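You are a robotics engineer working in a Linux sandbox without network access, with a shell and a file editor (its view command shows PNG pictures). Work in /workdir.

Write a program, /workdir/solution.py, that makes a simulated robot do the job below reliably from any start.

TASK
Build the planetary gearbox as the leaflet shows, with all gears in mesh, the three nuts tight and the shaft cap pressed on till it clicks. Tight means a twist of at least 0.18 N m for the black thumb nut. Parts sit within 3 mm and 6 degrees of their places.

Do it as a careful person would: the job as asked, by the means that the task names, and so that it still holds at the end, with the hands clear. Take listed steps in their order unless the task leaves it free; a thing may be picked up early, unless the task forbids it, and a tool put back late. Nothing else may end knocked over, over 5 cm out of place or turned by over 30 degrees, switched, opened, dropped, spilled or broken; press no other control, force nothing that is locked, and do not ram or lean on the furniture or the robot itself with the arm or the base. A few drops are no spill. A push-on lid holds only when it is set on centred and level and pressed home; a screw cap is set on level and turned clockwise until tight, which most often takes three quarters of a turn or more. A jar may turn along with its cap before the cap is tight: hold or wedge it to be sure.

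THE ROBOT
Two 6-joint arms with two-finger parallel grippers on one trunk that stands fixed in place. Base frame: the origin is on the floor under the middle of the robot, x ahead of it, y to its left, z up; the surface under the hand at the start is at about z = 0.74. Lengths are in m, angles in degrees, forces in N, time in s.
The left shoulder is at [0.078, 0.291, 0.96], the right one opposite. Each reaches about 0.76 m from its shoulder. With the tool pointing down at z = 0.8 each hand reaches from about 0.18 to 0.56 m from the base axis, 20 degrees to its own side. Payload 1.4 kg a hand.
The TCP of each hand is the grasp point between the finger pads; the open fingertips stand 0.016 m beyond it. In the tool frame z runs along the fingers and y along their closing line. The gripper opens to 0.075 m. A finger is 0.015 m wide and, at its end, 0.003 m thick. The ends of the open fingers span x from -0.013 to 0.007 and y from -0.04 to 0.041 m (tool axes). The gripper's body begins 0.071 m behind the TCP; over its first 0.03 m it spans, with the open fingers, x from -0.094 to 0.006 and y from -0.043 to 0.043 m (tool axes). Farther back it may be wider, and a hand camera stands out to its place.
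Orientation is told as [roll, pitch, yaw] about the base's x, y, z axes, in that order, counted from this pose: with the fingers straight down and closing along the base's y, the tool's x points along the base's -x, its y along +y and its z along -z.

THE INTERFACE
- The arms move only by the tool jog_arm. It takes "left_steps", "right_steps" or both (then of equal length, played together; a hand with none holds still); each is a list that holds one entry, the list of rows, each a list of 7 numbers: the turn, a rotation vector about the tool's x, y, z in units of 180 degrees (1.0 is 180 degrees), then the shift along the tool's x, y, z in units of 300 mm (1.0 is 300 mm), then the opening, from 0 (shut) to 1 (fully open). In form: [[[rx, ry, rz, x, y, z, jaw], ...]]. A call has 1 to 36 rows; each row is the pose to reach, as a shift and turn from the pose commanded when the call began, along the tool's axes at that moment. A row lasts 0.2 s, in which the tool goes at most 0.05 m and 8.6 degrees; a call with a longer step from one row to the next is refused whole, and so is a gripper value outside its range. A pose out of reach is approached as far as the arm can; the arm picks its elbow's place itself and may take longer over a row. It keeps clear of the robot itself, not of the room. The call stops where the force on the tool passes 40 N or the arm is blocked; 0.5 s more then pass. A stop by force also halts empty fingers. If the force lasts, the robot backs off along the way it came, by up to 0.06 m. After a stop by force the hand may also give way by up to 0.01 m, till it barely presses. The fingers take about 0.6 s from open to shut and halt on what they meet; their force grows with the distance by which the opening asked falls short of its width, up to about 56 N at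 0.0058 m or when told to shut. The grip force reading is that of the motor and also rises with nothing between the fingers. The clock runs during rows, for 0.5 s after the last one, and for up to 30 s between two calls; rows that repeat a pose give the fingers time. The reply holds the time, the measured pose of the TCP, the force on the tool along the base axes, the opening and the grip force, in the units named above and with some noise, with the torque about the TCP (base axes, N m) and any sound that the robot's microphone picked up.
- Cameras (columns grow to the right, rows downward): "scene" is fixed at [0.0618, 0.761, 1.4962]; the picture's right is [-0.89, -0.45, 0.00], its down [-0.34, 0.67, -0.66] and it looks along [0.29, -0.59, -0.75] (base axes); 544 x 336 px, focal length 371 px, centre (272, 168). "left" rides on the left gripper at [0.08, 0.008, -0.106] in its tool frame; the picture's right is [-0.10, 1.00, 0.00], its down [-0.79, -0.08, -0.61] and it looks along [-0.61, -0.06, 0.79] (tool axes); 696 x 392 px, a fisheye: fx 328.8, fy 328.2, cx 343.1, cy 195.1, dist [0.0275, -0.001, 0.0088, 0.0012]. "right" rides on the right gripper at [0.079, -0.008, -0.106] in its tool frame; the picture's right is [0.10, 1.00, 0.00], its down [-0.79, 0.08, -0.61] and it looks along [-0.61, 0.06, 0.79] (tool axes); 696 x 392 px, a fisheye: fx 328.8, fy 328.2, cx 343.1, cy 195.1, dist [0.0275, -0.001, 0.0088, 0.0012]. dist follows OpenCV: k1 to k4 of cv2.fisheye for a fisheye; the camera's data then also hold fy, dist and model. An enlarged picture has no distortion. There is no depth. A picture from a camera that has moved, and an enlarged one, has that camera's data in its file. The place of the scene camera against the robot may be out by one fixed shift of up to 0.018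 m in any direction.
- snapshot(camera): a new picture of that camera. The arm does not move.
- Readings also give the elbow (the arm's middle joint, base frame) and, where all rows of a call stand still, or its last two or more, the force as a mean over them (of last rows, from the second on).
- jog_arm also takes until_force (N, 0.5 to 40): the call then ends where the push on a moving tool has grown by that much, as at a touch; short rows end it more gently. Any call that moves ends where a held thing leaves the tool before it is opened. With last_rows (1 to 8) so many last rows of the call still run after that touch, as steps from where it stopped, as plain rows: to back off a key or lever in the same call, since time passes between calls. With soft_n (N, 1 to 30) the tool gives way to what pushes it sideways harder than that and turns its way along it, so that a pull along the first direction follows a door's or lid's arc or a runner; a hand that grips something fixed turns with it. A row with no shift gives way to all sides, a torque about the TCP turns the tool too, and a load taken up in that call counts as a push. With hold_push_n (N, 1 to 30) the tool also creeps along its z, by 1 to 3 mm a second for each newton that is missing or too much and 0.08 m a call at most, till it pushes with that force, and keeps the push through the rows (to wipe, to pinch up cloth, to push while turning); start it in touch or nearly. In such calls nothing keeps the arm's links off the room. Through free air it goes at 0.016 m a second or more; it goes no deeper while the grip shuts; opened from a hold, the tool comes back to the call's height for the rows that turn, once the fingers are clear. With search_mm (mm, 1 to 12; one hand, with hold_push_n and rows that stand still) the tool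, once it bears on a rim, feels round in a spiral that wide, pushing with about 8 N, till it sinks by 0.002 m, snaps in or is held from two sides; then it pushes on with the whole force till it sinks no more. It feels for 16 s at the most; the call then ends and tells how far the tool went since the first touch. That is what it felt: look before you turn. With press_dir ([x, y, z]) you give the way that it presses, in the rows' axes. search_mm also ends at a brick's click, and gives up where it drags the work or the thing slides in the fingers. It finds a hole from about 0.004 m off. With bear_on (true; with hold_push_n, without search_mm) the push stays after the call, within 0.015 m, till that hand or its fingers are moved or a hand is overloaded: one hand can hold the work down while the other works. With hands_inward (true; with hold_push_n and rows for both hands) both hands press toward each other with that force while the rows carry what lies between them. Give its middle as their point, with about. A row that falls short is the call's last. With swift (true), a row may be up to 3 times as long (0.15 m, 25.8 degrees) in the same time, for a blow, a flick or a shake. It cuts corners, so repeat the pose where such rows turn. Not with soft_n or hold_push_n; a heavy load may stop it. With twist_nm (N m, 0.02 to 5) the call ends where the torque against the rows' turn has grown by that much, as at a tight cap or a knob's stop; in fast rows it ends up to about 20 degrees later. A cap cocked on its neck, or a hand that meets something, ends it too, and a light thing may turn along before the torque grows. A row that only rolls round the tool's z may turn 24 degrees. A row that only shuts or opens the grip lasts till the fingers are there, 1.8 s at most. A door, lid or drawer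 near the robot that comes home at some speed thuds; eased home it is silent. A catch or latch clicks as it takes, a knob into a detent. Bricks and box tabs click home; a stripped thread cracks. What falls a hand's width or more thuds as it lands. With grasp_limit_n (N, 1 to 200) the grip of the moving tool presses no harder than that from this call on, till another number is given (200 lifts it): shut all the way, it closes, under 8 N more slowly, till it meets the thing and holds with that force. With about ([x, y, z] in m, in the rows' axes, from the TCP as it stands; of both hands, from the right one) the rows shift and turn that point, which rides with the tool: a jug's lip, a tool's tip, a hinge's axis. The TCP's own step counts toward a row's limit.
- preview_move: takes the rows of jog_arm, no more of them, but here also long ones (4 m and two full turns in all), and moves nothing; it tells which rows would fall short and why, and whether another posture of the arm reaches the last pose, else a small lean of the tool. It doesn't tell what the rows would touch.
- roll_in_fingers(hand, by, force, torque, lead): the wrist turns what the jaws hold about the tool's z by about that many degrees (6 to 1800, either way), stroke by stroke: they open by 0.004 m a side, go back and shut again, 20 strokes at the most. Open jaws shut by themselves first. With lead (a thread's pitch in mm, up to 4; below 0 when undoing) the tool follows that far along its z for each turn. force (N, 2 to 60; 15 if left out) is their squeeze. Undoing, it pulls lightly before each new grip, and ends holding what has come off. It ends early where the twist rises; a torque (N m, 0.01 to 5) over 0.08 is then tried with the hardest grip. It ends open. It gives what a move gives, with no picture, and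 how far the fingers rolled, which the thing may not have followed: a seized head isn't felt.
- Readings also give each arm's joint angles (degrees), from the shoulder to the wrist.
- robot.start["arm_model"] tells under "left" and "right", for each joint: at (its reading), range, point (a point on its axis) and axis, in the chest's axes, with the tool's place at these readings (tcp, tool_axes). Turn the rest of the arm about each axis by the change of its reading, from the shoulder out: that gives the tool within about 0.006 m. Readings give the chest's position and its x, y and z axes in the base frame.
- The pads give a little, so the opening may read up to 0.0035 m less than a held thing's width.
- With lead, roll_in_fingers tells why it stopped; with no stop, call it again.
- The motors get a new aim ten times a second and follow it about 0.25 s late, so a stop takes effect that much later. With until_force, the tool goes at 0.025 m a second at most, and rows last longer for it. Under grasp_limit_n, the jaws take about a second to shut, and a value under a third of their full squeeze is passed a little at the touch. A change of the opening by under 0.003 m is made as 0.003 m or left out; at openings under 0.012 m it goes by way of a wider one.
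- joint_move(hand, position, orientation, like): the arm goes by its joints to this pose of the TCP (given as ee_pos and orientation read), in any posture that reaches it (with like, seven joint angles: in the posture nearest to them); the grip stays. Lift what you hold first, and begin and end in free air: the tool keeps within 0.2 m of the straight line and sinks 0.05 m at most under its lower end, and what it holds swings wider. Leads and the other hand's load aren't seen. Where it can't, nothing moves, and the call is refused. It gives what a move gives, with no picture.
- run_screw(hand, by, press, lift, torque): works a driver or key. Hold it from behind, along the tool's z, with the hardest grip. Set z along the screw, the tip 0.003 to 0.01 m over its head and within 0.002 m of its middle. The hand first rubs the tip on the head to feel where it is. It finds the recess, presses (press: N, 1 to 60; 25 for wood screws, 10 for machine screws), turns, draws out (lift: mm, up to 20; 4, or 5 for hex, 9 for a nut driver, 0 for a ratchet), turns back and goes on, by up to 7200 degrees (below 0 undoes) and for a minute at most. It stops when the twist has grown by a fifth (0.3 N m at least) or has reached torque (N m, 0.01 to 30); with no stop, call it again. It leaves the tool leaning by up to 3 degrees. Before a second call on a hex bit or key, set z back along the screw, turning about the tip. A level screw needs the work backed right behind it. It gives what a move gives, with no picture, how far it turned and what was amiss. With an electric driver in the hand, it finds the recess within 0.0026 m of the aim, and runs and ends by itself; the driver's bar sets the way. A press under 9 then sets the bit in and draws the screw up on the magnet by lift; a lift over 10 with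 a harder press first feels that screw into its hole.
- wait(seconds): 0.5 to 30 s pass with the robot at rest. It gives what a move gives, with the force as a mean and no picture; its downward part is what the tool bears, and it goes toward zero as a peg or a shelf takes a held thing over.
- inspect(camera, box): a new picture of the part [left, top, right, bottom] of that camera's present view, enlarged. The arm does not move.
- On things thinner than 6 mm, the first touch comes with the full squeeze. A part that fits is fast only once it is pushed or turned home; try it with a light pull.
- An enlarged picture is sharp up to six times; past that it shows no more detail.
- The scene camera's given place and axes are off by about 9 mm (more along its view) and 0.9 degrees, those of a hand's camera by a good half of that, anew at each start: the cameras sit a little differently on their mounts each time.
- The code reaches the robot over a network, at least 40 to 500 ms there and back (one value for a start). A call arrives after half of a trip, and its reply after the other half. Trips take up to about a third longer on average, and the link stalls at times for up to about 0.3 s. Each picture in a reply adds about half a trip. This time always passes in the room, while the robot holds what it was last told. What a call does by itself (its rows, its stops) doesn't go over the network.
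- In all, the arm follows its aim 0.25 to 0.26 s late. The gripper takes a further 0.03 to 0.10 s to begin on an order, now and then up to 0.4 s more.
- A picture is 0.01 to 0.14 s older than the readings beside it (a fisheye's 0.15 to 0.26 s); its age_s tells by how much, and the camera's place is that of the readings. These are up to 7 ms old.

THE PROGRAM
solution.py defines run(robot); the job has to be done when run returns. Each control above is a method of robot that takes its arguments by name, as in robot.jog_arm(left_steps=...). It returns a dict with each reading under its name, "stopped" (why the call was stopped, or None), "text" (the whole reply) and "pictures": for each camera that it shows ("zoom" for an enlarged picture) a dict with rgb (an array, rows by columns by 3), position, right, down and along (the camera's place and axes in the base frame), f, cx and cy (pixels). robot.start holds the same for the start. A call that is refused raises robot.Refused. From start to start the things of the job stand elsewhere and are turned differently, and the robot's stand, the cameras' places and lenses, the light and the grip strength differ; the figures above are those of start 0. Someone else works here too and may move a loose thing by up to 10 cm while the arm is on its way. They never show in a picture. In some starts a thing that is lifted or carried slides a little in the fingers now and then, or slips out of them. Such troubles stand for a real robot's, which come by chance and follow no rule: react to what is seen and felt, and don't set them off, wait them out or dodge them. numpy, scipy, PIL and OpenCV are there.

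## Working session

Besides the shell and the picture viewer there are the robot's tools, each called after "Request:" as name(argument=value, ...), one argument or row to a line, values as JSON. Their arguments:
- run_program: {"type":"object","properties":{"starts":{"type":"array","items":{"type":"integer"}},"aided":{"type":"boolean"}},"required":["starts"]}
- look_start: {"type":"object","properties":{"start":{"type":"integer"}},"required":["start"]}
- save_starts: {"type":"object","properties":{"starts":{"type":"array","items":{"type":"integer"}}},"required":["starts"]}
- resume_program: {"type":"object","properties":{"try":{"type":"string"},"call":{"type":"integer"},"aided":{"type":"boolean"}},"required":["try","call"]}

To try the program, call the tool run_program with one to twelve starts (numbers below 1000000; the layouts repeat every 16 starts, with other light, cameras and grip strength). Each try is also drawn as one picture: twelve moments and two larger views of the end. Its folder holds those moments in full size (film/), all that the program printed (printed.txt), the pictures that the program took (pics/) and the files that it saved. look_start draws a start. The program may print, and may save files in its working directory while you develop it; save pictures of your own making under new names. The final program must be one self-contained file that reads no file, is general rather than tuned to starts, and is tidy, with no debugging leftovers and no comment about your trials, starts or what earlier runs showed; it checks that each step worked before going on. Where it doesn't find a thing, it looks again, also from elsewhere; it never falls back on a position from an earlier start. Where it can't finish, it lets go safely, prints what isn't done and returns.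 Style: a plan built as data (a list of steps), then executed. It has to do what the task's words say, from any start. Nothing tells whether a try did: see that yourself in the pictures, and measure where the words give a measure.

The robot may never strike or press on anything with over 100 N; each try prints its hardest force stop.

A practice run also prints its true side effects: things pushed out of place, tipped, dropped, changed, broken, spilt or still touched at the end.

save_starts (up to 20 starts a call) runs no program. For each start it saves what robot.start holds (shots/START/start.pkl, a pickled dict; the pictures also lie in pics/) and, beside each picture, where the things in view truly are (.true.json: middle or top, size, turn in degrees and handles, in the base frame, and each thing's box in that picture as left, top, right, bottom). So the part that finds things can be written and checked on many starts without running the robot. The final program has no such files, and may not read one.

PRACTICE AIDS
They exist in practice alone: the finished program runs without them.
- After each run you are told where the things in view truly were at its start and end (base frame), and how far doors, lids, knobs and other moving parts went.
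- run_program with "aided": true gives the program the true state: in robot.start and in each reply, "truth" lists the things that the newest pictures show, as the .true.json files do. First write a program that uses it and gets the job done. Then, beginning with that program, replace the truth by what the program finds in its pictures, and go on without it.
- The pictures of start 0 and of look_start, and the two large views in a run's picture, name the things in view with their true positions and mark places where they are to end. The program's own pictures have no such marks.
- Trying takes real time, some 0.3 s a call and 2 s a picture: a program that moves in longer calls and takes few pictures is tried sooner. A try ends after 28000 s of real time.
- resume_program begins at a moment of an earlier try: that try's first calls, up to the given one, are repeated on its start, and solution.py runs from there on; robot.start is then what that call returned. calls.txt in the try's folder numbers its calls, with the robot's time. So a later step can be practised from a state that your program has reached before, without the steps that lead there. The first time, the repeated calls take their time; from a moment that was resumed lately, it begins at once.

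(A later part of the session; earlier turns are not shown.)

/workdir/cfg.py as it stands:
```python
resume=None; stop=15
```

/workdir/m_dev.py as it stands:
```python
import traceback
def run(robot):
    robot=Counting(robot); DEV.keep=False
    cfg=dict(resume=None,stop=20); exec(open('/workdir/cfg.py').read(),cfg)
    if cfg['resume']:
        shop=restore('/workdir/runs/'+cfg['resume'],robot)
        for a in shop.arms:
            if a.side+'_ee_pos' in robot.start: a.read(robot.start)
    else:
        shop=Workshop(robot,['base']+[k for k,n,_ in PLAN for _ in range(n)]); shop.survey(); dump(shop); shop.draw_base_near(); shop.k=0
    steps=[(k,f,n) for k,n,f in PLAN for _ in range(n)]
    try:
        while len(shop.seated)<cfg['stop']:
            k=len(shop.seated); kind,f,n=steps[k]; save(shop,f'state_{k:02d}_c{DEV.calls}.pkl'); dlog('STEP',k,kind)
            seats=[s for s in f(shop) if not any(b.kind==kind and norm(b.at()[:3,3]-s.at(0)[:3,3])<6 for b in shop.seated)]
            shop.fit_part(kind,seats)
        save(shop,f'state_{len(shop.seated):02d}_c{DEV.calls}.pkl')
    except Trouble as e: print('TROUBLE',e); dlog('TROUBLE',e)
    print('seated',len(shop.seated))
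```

```bash
cd /workdir && ls && wc -l src/*.py hooks.py m_dev.py
```

```text
__pycache__
build.py
cfg.py
dev.py
gv.py
hooks.py
load.py
m_collect.py
m_dev.py
m_survey.py
mk.py
mont.py
pics
runs
shots
solution.py
src
start0
t1.py
t2.py
t3.py
t4.py
t5.py
t6.py
t7.py
t8.py
t9.py
v
   81 src/a_geom.py
  138 src/b_shape.py
   61 src/c_parts.py
  181 src/d_fit.py
   86 src/e_hand.py
  223 src/f_arm.py
   60 src/g_spots.py
  189 src/h_scene.py
   94 src/i_ways.py
  175 src/j_work.py
   53 src/k_plan.py
   57 hooks.py
   19 m_dev.py
 1417 total
```

```bash
cd /workdir && cat src/a_geom.py src/b_shape.py src/c_parts.py
```

```text
import itertools

import cv2
import numpy as np
from scipy.linalg import block_diag
from scipy.spatial import ConvexHull
from scipy.spatial.transform import Rotation

# ------------------------------------------------------------------ poses (4 x 4, mm, degrees)

UP = np.array([0.0, 0.0, 1.0])


def pose(xyz=(0, 0, 0), turn=None):
    m = np.eye(4)
    m[:3, 3] = xyz
    if turn is not None:
        m[:3, :3] = turn
    return m


def spin(degrees):
    """Rotation matrix of a rotation vector given in degrees."""
    return Rotation.from_rotvec(np.asarray(degrees, float), degrees=True).as_matrix()


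def rotvec(turn):
    return Rotation.from_matrix(turn[:3, :3]).as_rotvec(degrees=True)


def upright(xyz, yaw=0.0):
    return pose(xyz, spin(UP * yaw))


def inverse(m):
    return pose(-m[:3, :3].T @ m[:3, 3], m[:3, :3].T)


def apply(m, points):
    return np.asarray(points, float) @ m[:3, :3].T + m[:3, 3]


def shifted(m, xyz):
    return pose(m[:3, 3] + xyz, m[:3, :3])


def turned(m, degrees, about):
    """The pose m turned by a rotation vector about a point."""
    r = spin(degrees)
    return pose(about + r @ (m[:3, 3] - about), r @ m[:3, :3])


def difference(m, reference):
    """Shift and turn that take the reference to m, along the reference's axes."""
    d = inverse(reference) @ m
    return np.r_[d[:3, 3], rotvec(d)]


def nudged(m, step):
    return m @ pose(step[:3], spin(step[3:]))


def yaw_of(m):
    return np.degrees(np.arctan2(m[1, 0] - m[0, 1], m[0, 0] + m[1, 1]))


def lean_of(m):
    return np.degrees(np.arccos(np.clip(m[2, 2], -1, 1)))


def wrap(angle, period=360.0):
    return (angle + period / 2) % period - period / 2


def polar(radius, degrees):
    a = np.radians(degrees)
    return np.stack([radius * np.cos(a), radius * np.sin(a)], -1)


def norm(v):
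    return np.linalg.norm(v, axis=-1)
# ------------------------------------------------------------------ shapes made of upright slabs


def circle(radius, at=(0, 0)):
    return polar(radius, np.linspace(0, 360, int(24 + 2 * radius), endpoint=False)) + at


def hole(radius, at=(0, 0)):
    return circle(radius, at)[::-1]


def rotated(loop, degrees):
    return np.asarray(loop, float) @ spin(UP * degrees)[:2, :2].T


class Slab:
    """Outlines (anticlockwise) and holes (clockwise) extruded from z0 to z1."""
    CELL = 0.25

    def __init__(self, loops, z0, z1, step=1.0, tone=0, seen=True):
        self.loops = [np.asarray(loop, float) for loop in loops]
        self.z0, self.z1, self.step, self.tone, self.seen = z0, z1, step, tone, seen
        corners = np.vstack(self.loops)
        self.low = corners.min(0) - 1
        self.size = np.ceil((corners.max(0) + 1 - self.low) / self.CELL).astype(int)
        self.mask = np.zeros(self.size[::-1], np.uint8)
        cv2.fillPoly(self.mask, [np.round((loop - self.low) / self.CELL * 16).astype(np.int32)
                                 for loop in self.loops], 1, shift=4)
        self.core = cv2.erode(self.mask, cv2.getStructuringElement(cv2.MORPH_ELLIPSE, (5, 5)))
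        self.middle = (corners.min(0) + corners.max(0)) / 2
        self.radius = norm(corners - self.middle).max()

    def covers(self, xy, mask):
        i = np.clip(((xy - self.low) / self.CELL + 0.5).astype(int), 0, self.size - 1)
        return mask[i[..., 1], i[..., 0]] > 0

    def holds(self, p):
        return (p[:, 2] > self.z0) & (p[:, 2] < self.z1) & self.covers(p[:, :2], self.mask)

    def hides(self, p, eye):
        """Which of the points p lie behind this slab as seen from the eye."""
        hidden = np.zeros(len(p), bool)
        margin = 0.3
        if self.z1 - self.z0 < 2 * margin:
            return hidden
        ray = eye - p
        rise = np.where(np.abs(ray[:, 2]) < 1e-6, 1e-6, ray[:, 2])
        ta, tb = (self.z0 + margin - p[:, 2]) / rise, (self.z1 - margin - p[:, 2]) / rise
        run = norm(ray[:, :2]) + 1e-6
        nearest = ((self.middle - p[:, :2]) * ray[:, :2]).sum(1) / run ** 2
        miss = norm(p[:, :2] + nearest[:, None] * ray[:, :2] - self.middle)
        half = np.sqrt(np.maximum(self.radius ** 2 - miss ** 2, 0)) / run
        t0 = np.maximum.reduce([np.minimum(ta, tb), nearest - half, np.zeros(len(p))])
        t1 = np.minimum.reduce([np.maximum(ta, tb), nearest + half, np.ones(len(p))])
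        k = np.flatnonzero(t1 > t0)
        if len(k):
            count = int(np.clip(((t1 - t0) * run)[k].max() / 1.2, 4, 30))
            t = t0[k, None] + (t1 - t0)[k, None] * np.linspace(0, 1, count)
            hidden[k] = self.covers(p[k, None, :2] + t[..., None] * ray[k, None, :2], self.core).any(1)
        return hidden

    def rims(self):
        """Rows of point, outward normal, and +1 on the top rim or -1 on the bottom rim."""
        rows = []
        for loop in self.loops:
            side = np.roll(loop, -1, 0) - loop
            ends = np.r_[0, np.cumsum(norm(side))]
            count = max(12, int(ends[-1] / self.step))
            s = (np.arange(count) + 0.5) * ends[-1] / count
            k = np.searchsorted(ends, s) - 1
            along = side[k] / norm(side[k])[:, None]
            xy = loop[k] + along * (s - ends[k])[:, None]
            for z, face in ((self.z1, 1), (self.z0, -1)):
                rows.append(np.c_[xy, np.full(count, z), along[:, 1], -along[:, 0], np.tile([0, face], (count, 1))])
        return np.vstack(rows)

    def skin(self):
        """Points all over the walls, some 2.5 mm apart."""
        xy = self.rims()
        xy = xy[xy[:, 6] > 0][::max(1, int(2.5 / self.step)), :2]
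        return np.vstack([np.c_[xy, np.full(len(xy), z)] for z in np.arange(self.z1, self.z0, -5.0)])

    def flanks(self, eye):
        """Rows as in rims, with 0 last, along the upright edges of the silhouette."""
        rows = [np.zeros((0, 7))]
        z = np.arange(self.z0 + 1, self.z1 - 0.5, self.step)
        for loop in self.loops:
            side = np.roll(loop, -1, 0) - loop
            out = np.c_[side[:, 1], -side[:, 0]] / norm(side)[:, None]
            facing = ((eye[:2] - loop) * out).sum(1) > 0
            before = np.roll(out, 1, 0)
            convex = before[:, 0] * out[:, 1] - before[:, 1] * out[:, 0] > 0
            for k in np.flatnonzero((facing != np.roll(facing, 1)) & convex):
                n = (out[k] + before[k]) / norm(out[k] + before[k])
                rows.append(np.c_[np.tile(loop[k], (len(z), 1)), z, np.tile([*n, 0, 0], (len(z), 1))])
        return np.vstack(rows)


class Shape:
    """A rigid part: its slabs, the turn after which it looks the same, and its colour."""

    def __init__(self, slabs, period=0, colour=None):
        self.slabs, self.period, self.colour = slabs, period, colour
        self.rims = [self.exposed(s, s.rims()) if s.seen else np.zeros((0, 7)) for s in slabs]
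        self.radius = max(norm(np.vstack(s.loops)).max() for s in slabs)
        self.height = max(s.z1 for s in slabs)
        self.skin = np.vstack([s.skin() for s in slabs if s.z1 - s.z0 > 1])

    def exposed(self, slab, rows):
        probe = rows[:, :3] + rows[:, 3:6] * 0.4 - np.outer(rows[:, 6], UP) * 0.3
        buried = np.zeros(len(rows), bool)
        for other in self.slabs:
            if other is not slab:
                buried |= other.holds(probe)
        return rows[~buried]

    def hides(self, p, eye):
        hidden = np.zeros(len(p), bool)
        for slab in self.slabs:
            k = np.flatnonzero(~hidden)
            hidden[k] = slab.hides(p[k], eye)
        return hidden

    def edges(self, eye):
        """The edges in sight of the eye. Rows of point, direction along, direction away, is-silhouette, tone."""
        found = []
        for slab, rims in zip(self.slabs, self.rims):
            if not slab.seen:
                continue
            rows = np.vstack([rims, self.exposed(slab, slab.flanks(eye))])
            point, out, face = rows[:, :3], rows[:, 3:6], rows[:, 6]
            wall, level = ((eye - point) * out).sum(1) > 0, (eye[2] - point[:, 2]) * face > 0
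            silhouette = (face == 0) | (wall != level)
            along = np.where(face[:, None] == 0, UP, out @ [[0, 1, 0], [-1, 0, 0], [0, 0, 0]])
            rows = np.c_[point, along, out + np.outer(face, UP), silhouette, slab.tone * silhouette]
            found.append(rows[wall | level | (face == 0)])
        rows = np.vstack(found)
        return rows[~self.hides(rows[:, :3] + 0.15 * rows[:, 6:9] * (1, 1, 0), eye)]
# ------------------------------------------------------------------ the kit (mm; z = 0 is a part's underside)

THIRDS = (0, 120, 240)
POST_CIRCLE, PIN_CIRCLE = 62.0, 30.0
PLATE_TOP, POST_TOP, SHAFT_TOP = 14.0, 100.0, 110.0


def spoke(start, end, half_width, degrees):
    tip = polar(half_width, np.linspace(-90, 90, 7)) + [end, 0]
    return rotated([(start, -half_width), *tip, (start, half_width)], degrees)


def wedge(r0, w0, r1, w1, degrees=0):
    return rotated([(r0, -w0), (r1, -w1), (r1, w1), (r0, w0)], degrees)


def pin(radius, at, z0, z1, step, bevel=1.0):
    return [Slab([circle(radius, at)], z0, z1 - bevel, step), Slab([circle(radius - bevel, at)], z1 - bevel - 0.5, z1, step)]


def gear(phase):
    tooth = [(11.6, -1.88), (14.2, -2.08), (17.1, -0.77), (17.1, 0.77), (14.2, 2.08), (11.6, 1.88)]
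    return [Slab([np.vstack([rotated(tooth, phase + a) for a in range(0, 360, 30)])], 1.3, 8.6),
            Slab([circle(11.9)], 0.4, 9.8)]


def carrier(z):
    slabs = [Slab([circle(13), hole(4.4)], z + 0.5, z + 7.8)]
    for a in THIRDS:
        slabs += [Slab([spoke(8, PIN_CIRCLE, 8.48, a)], z + 0.5, z + 7.8), *pin(4, polar(PIN_CIRCLE, a), z + 7.8, z + 26.1, 0.7)]
    return slabs


def hexagon(radius, phase):
    return polar(radius, np.arange(0, 360, 60) + phase)


FLUTES = np.arange(0, 360, 5)
SHAPES = {
    "base": Shape([Slab([circle(74.9)], 2.9, 12.9, 2.0, tone=-1),
                   Slab([wedge(42, 0.35, 49, 0.35, a) for a in range(0, 360, 15)], PLATE_TOP, PLATE_TOP + 0.01, 1.5, tone=1),
                   *pin(4, (0, 0), PLATE_TOP, SHAFT_TOP, 2.0),
                   *(s for a in THIRDS for s in pin(2.75, polar(POST_CIRCLE, a), PLATE_TOP, POST_TOP, 2.0, 0.8))],
                  120, "black"),
    "spacer": Shape([Slab([circle(8), hole(3.38)], 0.4, 9.55, 0.5)], 0, "white"),
    "red carrier": Shape(carrier(2), 120, "red"),
    "yellow carrier": Shape([*carrier(20), *gear(15), Slab([circle(8)], 9.8, 21)], 120, "yellow"),
    "ring": Shape([Slab([circle(53.95), hole(47.9)], 0.5, 27.45, 2.0),
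                   *(Slab([spoke(52, POST_CIRCLE, 8, a), hole(3.3, polar(POST_CIRCLE, a))], 0.5, 27.45) for a in THIRDS),
                   Slab([wedge(43.2, 0.83, 48.1, 3.78, a) for a in range(5, 360, 10)], 1.4, 8.4, 1.5)], 120, "blue"),
    "planet": Shape([*gear(0), Slab([circle(8), hole(4.3)], 9.8, 18.7, 0.6)], 30, "orange"),
    "sun": Shape([*gear(15), Slab([circle(9)], 9.8, 34.7), Slab([hexagon(8.63, 0), hole(4.3)], 34.7, 46, 0.6)], 60, "white"),
    "bridge": Shape([Slab([circle(19.95), hole(9.55)], 0.5, 7.8),
                     *(Slab([spoke(14, POST_CIRCLE, 8.97, a), hole(3.36, polar(POST_CIRCLE, a))], 0.5, 7.8, 1.2)
                       for a in THIRDS)], 120, "blue"),
    "nut": Shape([Slab([polar(12.78 + 0.4 * np.cos(np.radians(12 * FLUTES)), FLUTES), hole(3.2)], 0.5, 9.9, 0.7, tone=-1)],
                 30, "black"),
    "crank": Shape([Slab([circle(14), hexagon(8.94, 30)[::-1]], 0, 10.9), Slab([wedge(11, 6.9, 45, 6.9)], 0.2, 8.6),
                    Slab([circle(7, (38, 0))], 8.6, 30)], 360, "red"),
    "cap": Shape([Slab([circle(9)], 0.3, 13.5, 0.5)], 0, "white"),
}
```

```bash
cd /workdir && cat src/d_fit.py src/e_hand.py
```

```text
# ------------------------------------------------------------------ fitting shapes to pictures


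class View:
    """A picture without distortion, and the camera's pose when it was taken."""

    def __init__(self, rgb, f, cx, cy, camera):
        self.rgb = np.asarray(rgb, np.float32)
        self.f, self.centre, self.camera = f, np.array([cx, cy]), camera
        grey = self.rgb.mean(2, keepdims=True)
        scale = 1 / max(np.percentile(grey, 85), 40)
        self.signal = cv2.GaussianBlur(np.dstack([grey, self.rgb - grey]) * scale, (0, 0), 1.0)
        self.fields = {}

    def project(self, points):
        p = apply(inverse(self.camera), points)
        return self.f * p[..., :2] / np.maximum(p[..., 2:], 1) + self.centre

    def ray(self, pixel):
        return self.camera[:3, :3] @ np.r_[(np.asarray(pixel) - self.centre) / self.f, 1]

    def on_level(self, pixel, z):
        ray, eye = self.ray(pixel), self.camera[:3, 3]
        return eye + ray * (z - eye[2]) / ray[2]

    def inside(self, pixels, margin=4):
        return ((pixels > margin) & (pixels < np.array(self.rgb.shape[1::-1]) - 1 - margin)).all(-1)

    def scale_at(self, point):
        """Pixels to the millimetre."""
        return self.f / apply(inverse(self.camera), point)[2]

    def directions(self, shrink):
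        """Edge directions (as doubled angles) of the picture made smaller, fading with weak contrast."""
        if shrink not in self.fields:
            small = cv2.GaussianBlur(self.signal, (0, 0), 0.5 * shrink)[::shrink, ::shrink]
            gx, gy = (cv2.Sobel(small, cv2.CV_32F, *d, scale=1 / 8) for d in ((1, 0), (0, 1)))
            c, s = (gx * gx - gy * gy).sum(2), 2 * (gx * gy).sum(2)
            strength = np.hypot(c, s)
            fade = 1 / (np.sqrt(strength + 1e-9) * (np.sqrt(strength) + 0.03))
            self.fields[shrink] = [cv2.GaussianBlur(a * fade, (0, 0), 0.7) for a in (c, s)]
        return self.fields[shrink]


class Outline:
    """The edges of a posed shape that a view should show, less those that other bodies hide."""

    def __init__(self, view, shape, at, others=()):
        eye = view.camera[:3, 3]
        rows = shape.edges(apply(inverse(at), eye))
        world = apply(at, rows[:, :3])
        keep = view.inside(view.project(world))
        for other, other_at in others:
            k = np.flatnonzero(keep)
            keep[k] = ~other.hides(apply(inverse(other_at), world[k]), apply(inverse(other_at), eye))
        self.view, rows = view, rows[keep]
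        self.points, self.along, self.away, self.tone = rows[:, :3], rows[:, 3:6], rows[:, 6:9], rows[:, 10]
        self.weight = np.where(rows[:, 9] > 0, 1.0, 0.35)
        self.place(at)

    def place(self, at):
        self.pixels = self.view.project(apply(at, self.points))
        along, away = (self.view.project(apply(at, self.points + 0.05 * d)) - self.pixels for d in (self.along, self.away))
        self.normals = np.c_[along[:, 1], -along[:, 0]] / (norm(along)[:, None] + 1e-9)
        self.normals *= np.where((away * self.normals).sum(1) < 0, -1, 1)[:, None]

    def slopes(self, at):
        """How far each edge moves across itself, in pixels, for each unit of a nudge of the pose."""
        columns = [self.view.project(apply(nudged(at, 0.01 * e), self.points)) - self.pixels for e in np.eye(6)]
        return np.stack([(c * self.normals).sum(1) for c in columns], 1) / 0.01

    def peaks(self, reach):
        """Edges of the picture within reach across each edge of the shape: their offsets and strengths."""
        s = np.arange(-reach - 2, reach + 3, dtype=np.float32)
        at = self.pixels[:, None] + s[None, :, None] * self.normals[:, None]
        side = self.normals[:, None, ::-1] * [1.5, -1.5]
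        strip = sum(cv2.remap(self.view.signal, (at + k * side).astype(np.float32), None, cv2.INTER_LINEAR,
                              borderMode=cv2.BORDER_REPLICATE) for k in (-1, 0, 1)) / 3
        change = (strip[:, 2:] - strip[:, :-2]) / 2
        g = norm(change)
        a, b, c = g[:, :-2], g[:, 1:-1], g[:, 2:]
        offset = s[2:-2] + 0.5 * (a - c) / np.minimum(a - 2 * b + c, -1e-9)
        peak = (b >= a) & (b > c)
        strength = np.where(peak, b * b / (b * b + 0.015 ** 2) * (b / b.max(1, keepdims=True).clip(1e-6)) ** 0.5, 0)
        wrong_way = change[:, 1:-1, 0] * self.tone[:, None] > 0
        return np.where(peak, offset, 0), np.where(wrong_way, 0.15 * strength, strength)


class Fit:
    """A pose found in a view, its spread (covariance of a nudge), and the share of edges that agree."""

    def __init__(self, at, spread, score, count):
        self.at, self.spread, self.score, self.count = at, spread, score, count


def spread_of(shift, turn):
    return np.diag(np.r_[np.broadcast_to(shift, 3), np.broadcast_to(turn, 3)].astype(float) ** 2)


def match(offsets, strengths, width):
    """For each edge the offset that it is drawn to, and how sure that is."""
    likely = strengths * np.exp(-0.5 * (offsets / width) ** 2)
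    best = likely.argmax(1)[:, None]
    top = np.take_along_axis(likely, best, 1)[:, 0]
    return np.take_along_axis(offsets, best, 1)[:, 0], top * top / (likely.sum(1) + 0.1)


def refine(view, shape, at, prior, spread, others=(), reach=1.5):
    """Pulls a shape's edges onto the picture's from within reach (mm), weighed against a prior pose."""
    firm = np.linalg.inv(spread)
    scale = view.scale_at(at[:3, 3])
    for width in np.geomspace(max(reach * scale, 2.0), max(0.12 * scale, 0.9), 5):
        outline = Outline(view, shape, at, others)
        count = len(outline.points)
        if count < 20:
            return Fit(prior, spread, 0.0, count)
        for _ in range(3):
            offsets, strengths = outline.peaks(int(2.5 * width + 2))
            offset, sure = match(offsets, strengths, width)
            own_axes = np.kron(np.eye(2), at[:3, :3].T @ prior[:3, :3])
            slopes = outline.slopes(at) @ own_axes
            weight = sure * outline.weight / (0.1 * scale + 0.3) ** 2 * min(0.25, 60 / count)
            information = slopes.T @ (slopes * weight[:, None]) + firm
            step = np.linalg.solve(information, slopes.T @ (weight * offset) - firm @ difference(at, prior))
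            at = nudged(at, own_axes @ step)
            outline.place(at)
    near = (strengths * (np.abs(offsets) < max(1.5, 0.25 * scale))).max(1)
    return Fit(at, np.linalg.inv(information), (near * outline.weight).sum() / outline.weight.sum(), count)


def search(view, shape, at, reach, yaws=(0,), others=(), keep=3):
    """The likeliest poses among shifts across the line of sight (mm) and turns about the shape's axis."""
    scale = view.scale_at(at[:3, 3])
    shrink = max(1, int(round(scale * np.clip(shape.radius / 30, 0.45, 1.3))))
    fields = view.directions(shrink)
    span = int(np.ceil(reach * scale / shrink))
    padded = [np.pad(a, span + 1) for a in fields]
    found = []
    for yaw in yaws:
        trial = at @ upright((0, 0, 0), yaw)
        outline = Outline(view, shape, trial, others)
        if len(outline.points) < 20:
            continue
        cells = np.round(outline.pixels / shrink).astype(int)
        low, size = cells.min(0), np.ptp(cells, axis=0) + 1
        nx, ny = outline.normals.T
        total = 0
        for field, value in zip(padded, (nx * nx - ny * ny, 2 * nx * ny)):
            stencil = np.zeros(size[::-1], np.float32)
            np.add.at(stencil, tuple((cells - low).T[::-1]), value * outline.weight / outline.weight.sum())
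            window = field[low[1] + 1:low[1] + size[1] + 2 * span + 1, low[0] + 1:low[0] + size[0] + 2 * span + 1]
            total = total + cv2.matchTemplate(window, stencil, cv2.TM_CCORR)
        tops = np.argwhere(total == cv2.dilate(total, np.ones((7, 7))))
        for y, x in sorted(tops, key=lambda t: -total[tuple(t)])[:keep]:
            across = view.camera[:3, :2] @ (np.array([x - span, y - span]) * shrink / scale)
            found.append((total[y, x], yaw, shifted(trial, across)))
    chosen = []
    for score, yaw, trial in sorted(found, key=lambda f: -f[0]):
        if len(chosen) < keep and not any(norm(trial[:3, 3] - t[:3, 3]) < 3 and abs(wrap(yaw - y, shape.period or 360)) < 9
                                          for y, t in chosen):
            chosen.append((yaw, trial))
    return [trial for _, trial in chosen]


def best_fit(view, shape, expected, spread, others=(), most=30.0):
    """The best fit within the spread of an expected pose, searching where that is wide."""
    across = expected[:3, :3].T @ view.camera[:3, :2]
    reach = min(3 * np.sqrt(np.linalg.eigvalsh(across.T @ spread[:3, :3] @ across).max()), most)
    turn, step = min(3 * np.sqrt(spread[5, 5]), shape.period / 2), min(7.5, 150 / shape.radius)
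    yaws = step * np.arange(-int(turn / step), int(turn / step) + 1)
    starts = [expected] if reach < 10 and turn < 20 else []
    if reach > 2.5 or len(yaws) > 1:
        starts += search(view, shape, expected, reach, yaws, others, 2)
    firm = np.linalg.inv(spread)

    def merit(fit):
        step = difference(fit.at, expected)
        return fit.score - 0.006 * step @ firm @ step

    fits = [refine(view, shape, at, expected, spread, others, 1.2 + shape.radius * reach / 1200) for at in starts]
    return max(fits, key=merit, default=Fit(expected, spread, 0.0, 0))
# ------------------------------------------------------------------ the hand (tool frame, mm)

JAW = 75.0


class Block:
    """A convex solid."""

    def __init__(self, corners):
        self.corners = np.array(list(corners), float)
        self.planes = np.unique(ConvexHull(self.corners).equations.round(4), axis=0)

    def crossing(self, p, direction, margin):
        """The t at which the lines p + t * direction enter and leave this solid, grown by a margin."""
        rate = direction @ self.planes[:, :3].T
        rate = np.where(np.abs(rate) < 1e-9, 1e-9, rate)
        t = (margin - self.planes[:, 3] - p @ self.planes[:, :3].T) / rate
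        return np.where(rate < 0, t, -np.inf).max(1), np.where(rate > 0, t, np.inf).min(1)

    def hides(self, p, eye):
        enter, leave = self.crossing(p, eye - p, 0.8)
        return (leave > np.maximum(enter, 0)) & (enter < 1)


def box(xs, ys, zs):
    return Block(itertools.product(xs, ys, zs))


FINGER_LEVELS = [(16, 5, -5, 2.2), (0, 7, -21, 4.7), (-30, 8, -53, 15.5), (-47, 8, -90, 23), (-56, 8, -94, 27)]
FINGER = [Block((x, y, z) for z, front, back, thickness in pair for x in (front, back) for y in (0, thickness))
          for pair in zip(FINGER_LEVELS, FINGER_LEVELS[1:])]
PALM = box((-96, 8), (-64, 64), (-105, -55))
CAMERA_AND_WRIST = [box((66, 106), (-26, 26), (-140, -95)), box((-80, 66), (-34, 34), (-200, -105))]


def hand_blocks(tool, gap):
    """The blocks of the fingers and the palm, each with its pose."""
    sides = [tool @ pose((0, sign * gap / 2, 0), np.diag([1, sign, 1])) for sign in (1, -1)]
    return [(block, side) for side in sides for block in FINGER] + [(PALM, tool)]


def headroom(tool, gap, points, margin):
    """By how much the hand has to stay above a pose if it is to come straight down clear of the points."""
    points = points[norm(points[:, :2] - tool[:2, 3]) < 190]
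    need = 0.0
    for block, at in hand_blocks(tool, gap) + [(block, tool) for block in CAMERA_AND_WRIST]:
        corners = apply(at, block.corners)
        near = ((points > corners.min(0) - 2 * margin).all(1) & (points[:, :2] < corners.max(0)[:2] + 2 * margin).all(1))
        if near.any():
            enter, leave = block.crossing(apply(inverse(at), points[near]), -at[2, :3], margin)
            need = max(need, leave[leave > enter].max(initial=0))
    return need


def lowest_point(tool, gap):
    blocks = hand_blocks(tool, gap) + [(block, shifted(tool, -15 * UP)) for block in CAMERA_AND_WRIST]
    return min(apply(at, block.corners)[:, 2].min() for block, at in blocks)


class Fingertips:
    """The outline of the open fingers' ends as the hand's own camera sees it; it is fitted like a shape."""
    radius = 20.0
    LINES = [((7, 6.7, -10), (7, 4.5, 0), (0, 1, 0)), ((7, 4.5, 0), (7, 1.9, 13), (0, 1, 0)),  # from, to, direction away
             ((4.5, 2.0, 16), (4.5, 0, 15.7), (-1, 0, 1)), ((3.5, 0, 15.7), (-5, 0, 15.7), (0, -1, 0)),
             ((-5.5, 0, 15.4), (-19.5, 0, 0.5), (0, -1, 0))]

    def __init__(self, gap):
        rows = []
        for sign, (a, b, away) in itertools.product((1, -1), np.array(self.LINES)):
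            a, b, away = np.array([a + (0, gap / 2, 0), b + (0, gap / 2, 0), away]) * (1, sign, 1)
            rows += [[*(a + t * (b - a)), *((b - a) / norm(b - a)), *away, 1, -1] for t in np.linspace(0.1, 0.9, 16)]
        self.rows = np.array(rows)
        self.period = 360

    def edges(self, eye):
        return self.rows


def attitude(yaw, tilt, bank=0.0):
    """The tool's axes with the fingers down, turned by yaw, their tips swung ahead by tilt and aside by bank."""
    return Rotation.from_euler("xyz", [bank, -tilt, yaw], degrees=True).as_matrix() @ np.diag([-1.0, 1.0, -1.0])


def angles_of(tool):
    bank, pitch, yaw = Rotation.from_matrix(tool[:3, :3] @ np.diag([-1.0, 1.0, -1.0])).as_euler("xyz", degrees=True)
    return np.array([yaw, -pitch, bank])
```

```bash
cd /workdir && cat src/f_arm.py src/g_spots.py
```

```text
# ------------------------------------------------------------------ what is believed of the arms and the parts


class Belief:
    """One Gaussian over all the small corrections: the arms' errors and the places of the parts."""

    def __init__(self):
        self.mean, self.spread = np.zeros(0), np.zeros((0, 0))

    def add(self, sigmas):
        slot = np.arange(len(sigmas)) + len(self.mean)
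        self.mean = np.r_[self.mean, np.zeros(len(sigmas))]
        self.spread = block_diag(self.spread, np.diag(np.square(sigmas)))
        return slot

    def renew(self, slot, sigmas, kept=0.0):
        """Forgets all but a share of what was known of some corrections."""
        self.mean[slot] *= kept
        self.spread[slot] *= kept
        self.spread[:, slot] *= kept
        self.loosen(slot, np.sqrt(1 - kept ** 2) * np.asarray(sigmas))

    def loosen(self, slot, sigmas):
        self.spread[slot, slot] += np.square(sigmas)

    def slopes(self, seen, slots):
        """How the pose that the function seen returns is nudged by each correction."""
        now, slopes = seen(), np.zeros((6, len(self.mean)))
        for k in set(slots):
            self.mean[k] += 1e-3
            slopes[:, k] = difference(seen(), now) / 1e-3
            self.mean[k] -= 1e-3
        return slopes

    def absorb(self, slopes, before, step, after):
        """Takes in that a pose, expected with the spread before, lay a step away with the spread after."""
        gain = self.spread @ slopes.T @ np.linalg.inv(before)
        self.mean += gain @ step
        self.spread -= gain @ (before - after) @ gain.T
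        self.spread = (self.spread + self.spread.T) / 2


class Body:
    """A part, at a pose that is told from what it rests on: the room, another part or a hand."""

    def __init__(self, belief, kind):
        self.belief, self.kind, self.shape = belief, kind, SHAPES[kind]
        self.slot = belief.add(np.zeros(6))
        self.parent, self.anchor = None, pose()

    def attach(self, parent, at, sigmas):
        self.parent, self.anchor = parent, inverse(parent.at()) @ at if parent else at
        self.belief.renew(self.slot, sigmas)

    def local(self):
        return nudged(self.anchor, self.belief.mean[self.slot])

    def at(self):
        return self.parent.at() @ self.local() if self.parent else self.local()

    def slots(self):
        return [*self.slot, *(self.parent.slots() if self.parent else ())]


# ------------------------------------------------------------------ the arms

UPPER_ARM, FOREARM, WRIST, ELBOW_OFFSET = 264.0, 252.3, 73.9, 13.75
TOOL_FROM_WRIST = np.array([44.0, 0.0, 166.4])
ARM_ERRORS = [8, 8, 5, 1, 1, 0.5, 0.3, 0.6, 0.6, 2.5, 1.5, 3, 1.5, 1.5]  # footing, joint zeros, sag of the wrist
MOUNT_ERRORS = [4.5, 4.5, 7, 0.5, 0.5, 0.5]
JOINT_PLAY = [0.08, 0.04, 0.05, 0.08, 0.08, 0.1]


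def unit(degrees, a, b):
    return np.cos(np.radians(degrees)) * a + np.sin(np.radians(degrees)) * b


def arccos(value):
    return np.degrees(np.arccos(np.clip(value, -1, 1)))


def arctan(y, x):
    return np.degrees(np.arctan2(y, x))


def camera_of(picture):
    axes = Rotation.from_matrix(np.c_[picture["right"], picture["down"], picture["along"]])
    return pose(1000 * np.asarray(picture["position"]), axes.as_matrix())


class Arm:
    """An arm that is told true poses; it commands the readings that its learnt errors call for."""

    def __init__(self, robot, side, belief):
        self.robot, self.side, self.belief = robot, side, belief
        self.sign = 1 if side == "left" else -1
        self.shoulder = 1000 * np.array(robot.start["chest position"]) + (60, 300 * self.sign, 0)
        self.errors, self.mount_error, self.play = (belief.add(s) for s in (ARM_ERRORS, MOUNT_ERRORS, JOINT_PLAY))
        self.read(robot.start)
        self.lens = robot.start["pictures"].get(side) or robot.snapshot(camera=side)["pictures"][side]
        self.mount = inverse(self.reading) @ camera_of(self.lens)
        self.opening, self.load = JAW, None

    def read(self, reply):
        bank, pitch, yaw = reply[self.side + "_orientation"]
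        self.reading = pose(1000 * np.array(reply[self.side + "_ee_pos"]), attitude(yaw, -pitch, bank))
        self.gap = 1000 * reply[self.side + "_finger_gap"]
        self.force = np.array(reply[self.side + "_contact_force"])
        self.torque = np.array(reply[self.side + "_wrist_torque"])

    def posture(self, tool):
        """The bend of elbow and wrist and the roll for a reading of the tool, and each joint's point and axis."""
        x, _, z = tool[:3, :3].T
        wrist = apply(tool, -TOOL_FROM_WRIST)
        out = (wrist - self.shoulder) * (1, 1, 0)
        out /= norm(out)
        across = np.array([-out[1], out[0], 0])
        pitch = arctan(z @ out, z[2]) % 360
        shoulder, knuckle = self.shoulder + 20 * out, wrist - WRIST * unit(pitch, UP, out)
        span = knuckle - shoulder
        bend = arccos((span @ span - UPPER_ARM ** 2 - FOREARM ** 2) / (2 * UPPER_ARM * FOREARM))
        rise = arctan(span @ out, span[2]) - arccos((UPPER_ARM ** 2 + span @ span - FOREARM ** 2) / (2 * UPPER_ARM * norm(span)))
        swing = unit(pitch + 90, UP, out)
        roll = arctan(x @ np.cross(z, swing), x @ swing)
        axes = [(self.shoulder, UP), (shoulder, across), (shoulder + UPPER_ARM * unit(rise, UP, out), across),
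                (knuckle, across), (wrist, swing), (wrist, z)]
        return (bend, pitch - rise - bend - ELBOW_OFFSET, roll), axes

    def true(self, reading):
        """Where the tool really is at a reading."""
        errors = self.belief.mean[self.errors]
        _, axes = self.posture(reading)
        weight_at = apply(reading, (-44, 0, -96))
        sag = [errors[12 + k] * np.cross(weight_at - point, -0.009 * UP) @ axis for k, (point, axis) in enumerate(axes[3:5])]
        turns = errors[6:12] + self.belief.mean[self.play] + [0, 0, 0, *sag, 0]
        for (point, axis), turn in zip(axes[::-1], turns[::-1]):
            reading = turned(reading, axis * turn, point)
        return shifted(turned(reading, errors[3:6], self.shoulder), errors[:3])

    def reading_for(self, tool, rounds=3):
        reading = tool
        for _ in range(rounds):
            reading = reading @ inverse(self.true(reading)) @ tool
        return reading

    def ease(self, tool):
        """Degrees to spare before a joint's limit at a true pose; below zero it is out of reach."""
        reading = self.reading_for(tool, 1)
        (bend, pitch, roll), _ = self.posture(reading)
        if reading[0, 3] < 170:
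            return -90.0
        return min(bend - 14, 148 - bend, 86 - abs(pitch), 115 - abs(roll))

    def at(self):
        return self.true(self.reading)

    def slots(self):
        return [*self.errors, *self.play]

    def camera(self):
        return self.at() @ nudged(self.mount, self.belief.mean[self.mount_error])

    def bearing(self, point):
        return arctan(*(point - self.shoulder)[1::-1])

    def follow(self, path, rest=1, **options):
        """Goes through true poses, one a row, and returns the last reply."""
        path, start = [*path, *[path[-1]] * rest], self.reading
        while path:
            steps = [difference(self.reading_for(tool), self.reading) for tool in path[:36]]
            count = next((k for k, step in enumerate(steps) if norm(step[3:]) > 168), len(steps))
            rows = [[*step[3:] / 180, *step[:3] / 300, self.opening / JAW] for step in steps[:count]]
            reply = self.robot.jog_arm(**{self.side + "_steps": [rows]}, **options)
            self.read(reply)
            path = [] if reply["stopped"] else path[count:]
        self.belief.renew(self.play, JOINT_PLAY, 0.85 * np.exp(-norm(difference(self.reading, start)) / 100))
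        return reply

    def line(self, start, end, stride=30.0, swing=6.5):
        """Poses from start to end, at most a stride (mm) and a swing (degrees) apart."""
        a, b = angles_of(start), angles_of(end)
        for angles, tool in ((a, start), (b, end)):
            angles[0] = self.bearing(tool[:3, 3]) + wrap(angles[0] - self.bearing(tool[:3, 3]))
        count = int(max(norm(end[:3, 3] - start[:3, 3]) / stride, norm(b - a) / swing)) + 1
        return [pose(start[:3, 3] + t * (end[:3, 3] - start[:3, 3]), attitude(*(a + t * (b - a))))
                for t in np.arange(1, count + 1) / count]

    def move(self, *stations, stride=30.0, **options):
        """Goes in straight lines through some poses, dwelling at each."""
        path, here = [], self.at()
        for station in stations:
            if norm(difference(station, here)) > 0.5 or (station is stations[-1] and not path):
                path += [*path[-1:], *self.line(here, station, stride)]
                here = station
        return self.follow(path, **options)

    def set_opening(self, opening, **options):
        self.opening = float(np.clip(opening, 0, JAW))
        reply = self.robot.jog_arm(**{self.side + "_steps": [[[0] * 6 + [self.opening / JAW]]]}, **options)
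        self.read(reply)

    def pixels(self, points):
        """Where points show in the fisheye's picture."""
        seen = apply(inverse(self.camera()), points)
        aside = norm(seen[..., :2]) + 1e-9
        angle = np.arctan2(aside, seen[..., 2])
        angle = angle * np.polyval([*self.lens["dist"][::-1], 1], angle ** 2)
        return (angle / aside)[..., None] * seen[..., :2] * (self.lens["f"], self.lens["fy"]) + (self.lens["cx"], self.lens["cy"])

    def picture(self, reply, name):
        self.reading = camera_of(reply["pictures"][name]) @ inverse(self.mount)
        return reply["pictures"][name]

    def overview(self):
        return self.picture(self.robot.snapshot(camera=self.side), self.side)["rgb"]

    def look(self, point, radius):
        """An enlarged picture of the ball round a point, or of the nearest that the camera sees."""
        size = np.array(self.lens["rgb"].shape[1::-1])
        half = np.clip(self.lens["f"] * np.arctan2(radius, norm(point - self.camera()[:3, 3])), 58, size[1] / 2)
        middle = np.clip(self.pixels(point), half, size - half)
        zoom = self.picture(self.robot.inspect(camera=self.side, box=[int(v) for v in (*(middle - half), *(middle + half))]), "zoom")
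        return View(zoom["rgb"], zoom["f"], zoom["cx"], zoom["cy"], self.camera())
# ------------------------------------------------------------------ spotting things in wide pictures

TABLE = 740.0
HUES = {"red": (-25, 12), "orange": (9, 31), "yellow": (33, 66), "blue": (180, 225)}
CELL = 1.5
GROUND = np.stack(np.meshgrid(np.arange(170, 860, CELL), np.arange(-620, 760, CELL), [TABLE + 10], indexing="ij"), -1)[:, :, 0]


def disc(radius):
    return cv2.getStructuringElement(cv2.MORPH_ELLIPSE, (2 * int(radius) + 1,) * 2)


def colour_masks(rgb, scale, valid=Ellipsis):
    """Which pixels have each of the kit's colours; scale is in pixels to the millimetre."""
    rgb = np.asarray(rgb, np.float32)
    hue, saturation, value = cv2.split(cv2.cvtColor(rgb, cv2.COLOR_RGB2HSV))
    palest = rgb.min(2)
    small = cv2.resize(palest, None, fx=0.25 / scale, fy=0.25 / scale, interpolation=cv2.INTER_AREA)
    backdrop = cv2.resize(cv2.medianBlur(small.astype(np.uint8), 15), palest.shape[::-1])
    level = np.percentile(value[valid], 80)
    masks = {name: (wrap(hue - (low + high) / 2) ** 2 < (high - low) ** 2 / 4) & (value > 0.25 * level)
             & (saturation > (0.45 if name == "blue" else 0.68)) for name, (low, high) in HUES.items()}
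    masks["white"] = (palest > 1.2 * backdrop + 3) & (saturation < 0.42) & (value > 0.7 * level)
    masks["black"] = (value < 0.38 * level) & (saturation < 0.6)
    return masks


class Overview:
    """A fisheye picture laid out on the table, as if seen from straight above."""

    def __init__(self, arm):
        wide = arm.overview()
        pixels = arm.pixels(GROUND).astype(np.float32)
        self.camera = arm.camera()
        self.rgb = cv2.remap(wide, pixels, None, cv2.INTER_LINEAR)
        coarse, eye = GROUND[::4, ::4], self.camera[:3, 3]
        hidden = np.any([block.hides(apply(inverse(at), coarse.reshape(-1, 3)), apply(inverse(at), eye))
                         for block, at in hand_blocks(arm.at(), arm.gap)], 0).reshape(coarse.shape[:2])
        hidden = cv2.resize(cv2.dilate(hidden.astype(np.uint8), disc(2)), GROUND.shape[1::-1]) > 0
        self.valid = (~hidden & (norm(GROUND - eye) < 620) & (pixels > 2).all(2) & (pixels < np.array(wide.shape[1::-1]) - 3).all(2)
                      & (norm(pixels - (arm.lens["cx"], arm.lens["cy"])) < 0.5 * wide.shape[1]))

    def spots(self):
        """Patches in the kit's colours on plain ground: colour, width (mm) and place in the camera's frame."""
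        masks = colour_masks(self.rgb, 1 / CELL, self.valid)
        coloured = cv2.dilate(np.any(list(masks.values()), 0).astype(np.uint8), disc(1)) > 0
        found = []
        for colour, mask in masks.items():
            mask = cv2.morphologyEx((mask & self.valid).astype(np.uint8), cv2.MORPH_CLOSE, disc(2))
            for outline in cv2.findContours(cv2.morphologyEx(mask, cv2.MORPH_OPEN, disc(1.5)), cv2.RETR_EXTERNAL,
                                            cv2.CHAIN_APPROX_SIMPLE)[0]:
                (column, row), radius = cv2.minEnclosingCircle(outline)
                fill = cv2.contourArea(cv2.convexHull(outline)) / (np.pi * radius ** 2)
                if not 9 < 2 * radius * CELL < 220 or fill < (0.3 if colour in HUES or radius * CELL > 18 else 0.45):
                    continue
                rim = np.clip(polar(radius + 4, np.arange(0, 360, 6)) + (row, column), 0, np.array(mask.shape) - 1)
                rim = tuple(rim.astype(int).T)
                if self.valid[rim].mean() > 0.5 and coloured[rim][self.valid[rim]].mean() < 0.3:
                    found.append((colour, 2 * radius * CELL, apply(inverse(self.camera), GROUND[int(row), int(column)])))
        return found
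```

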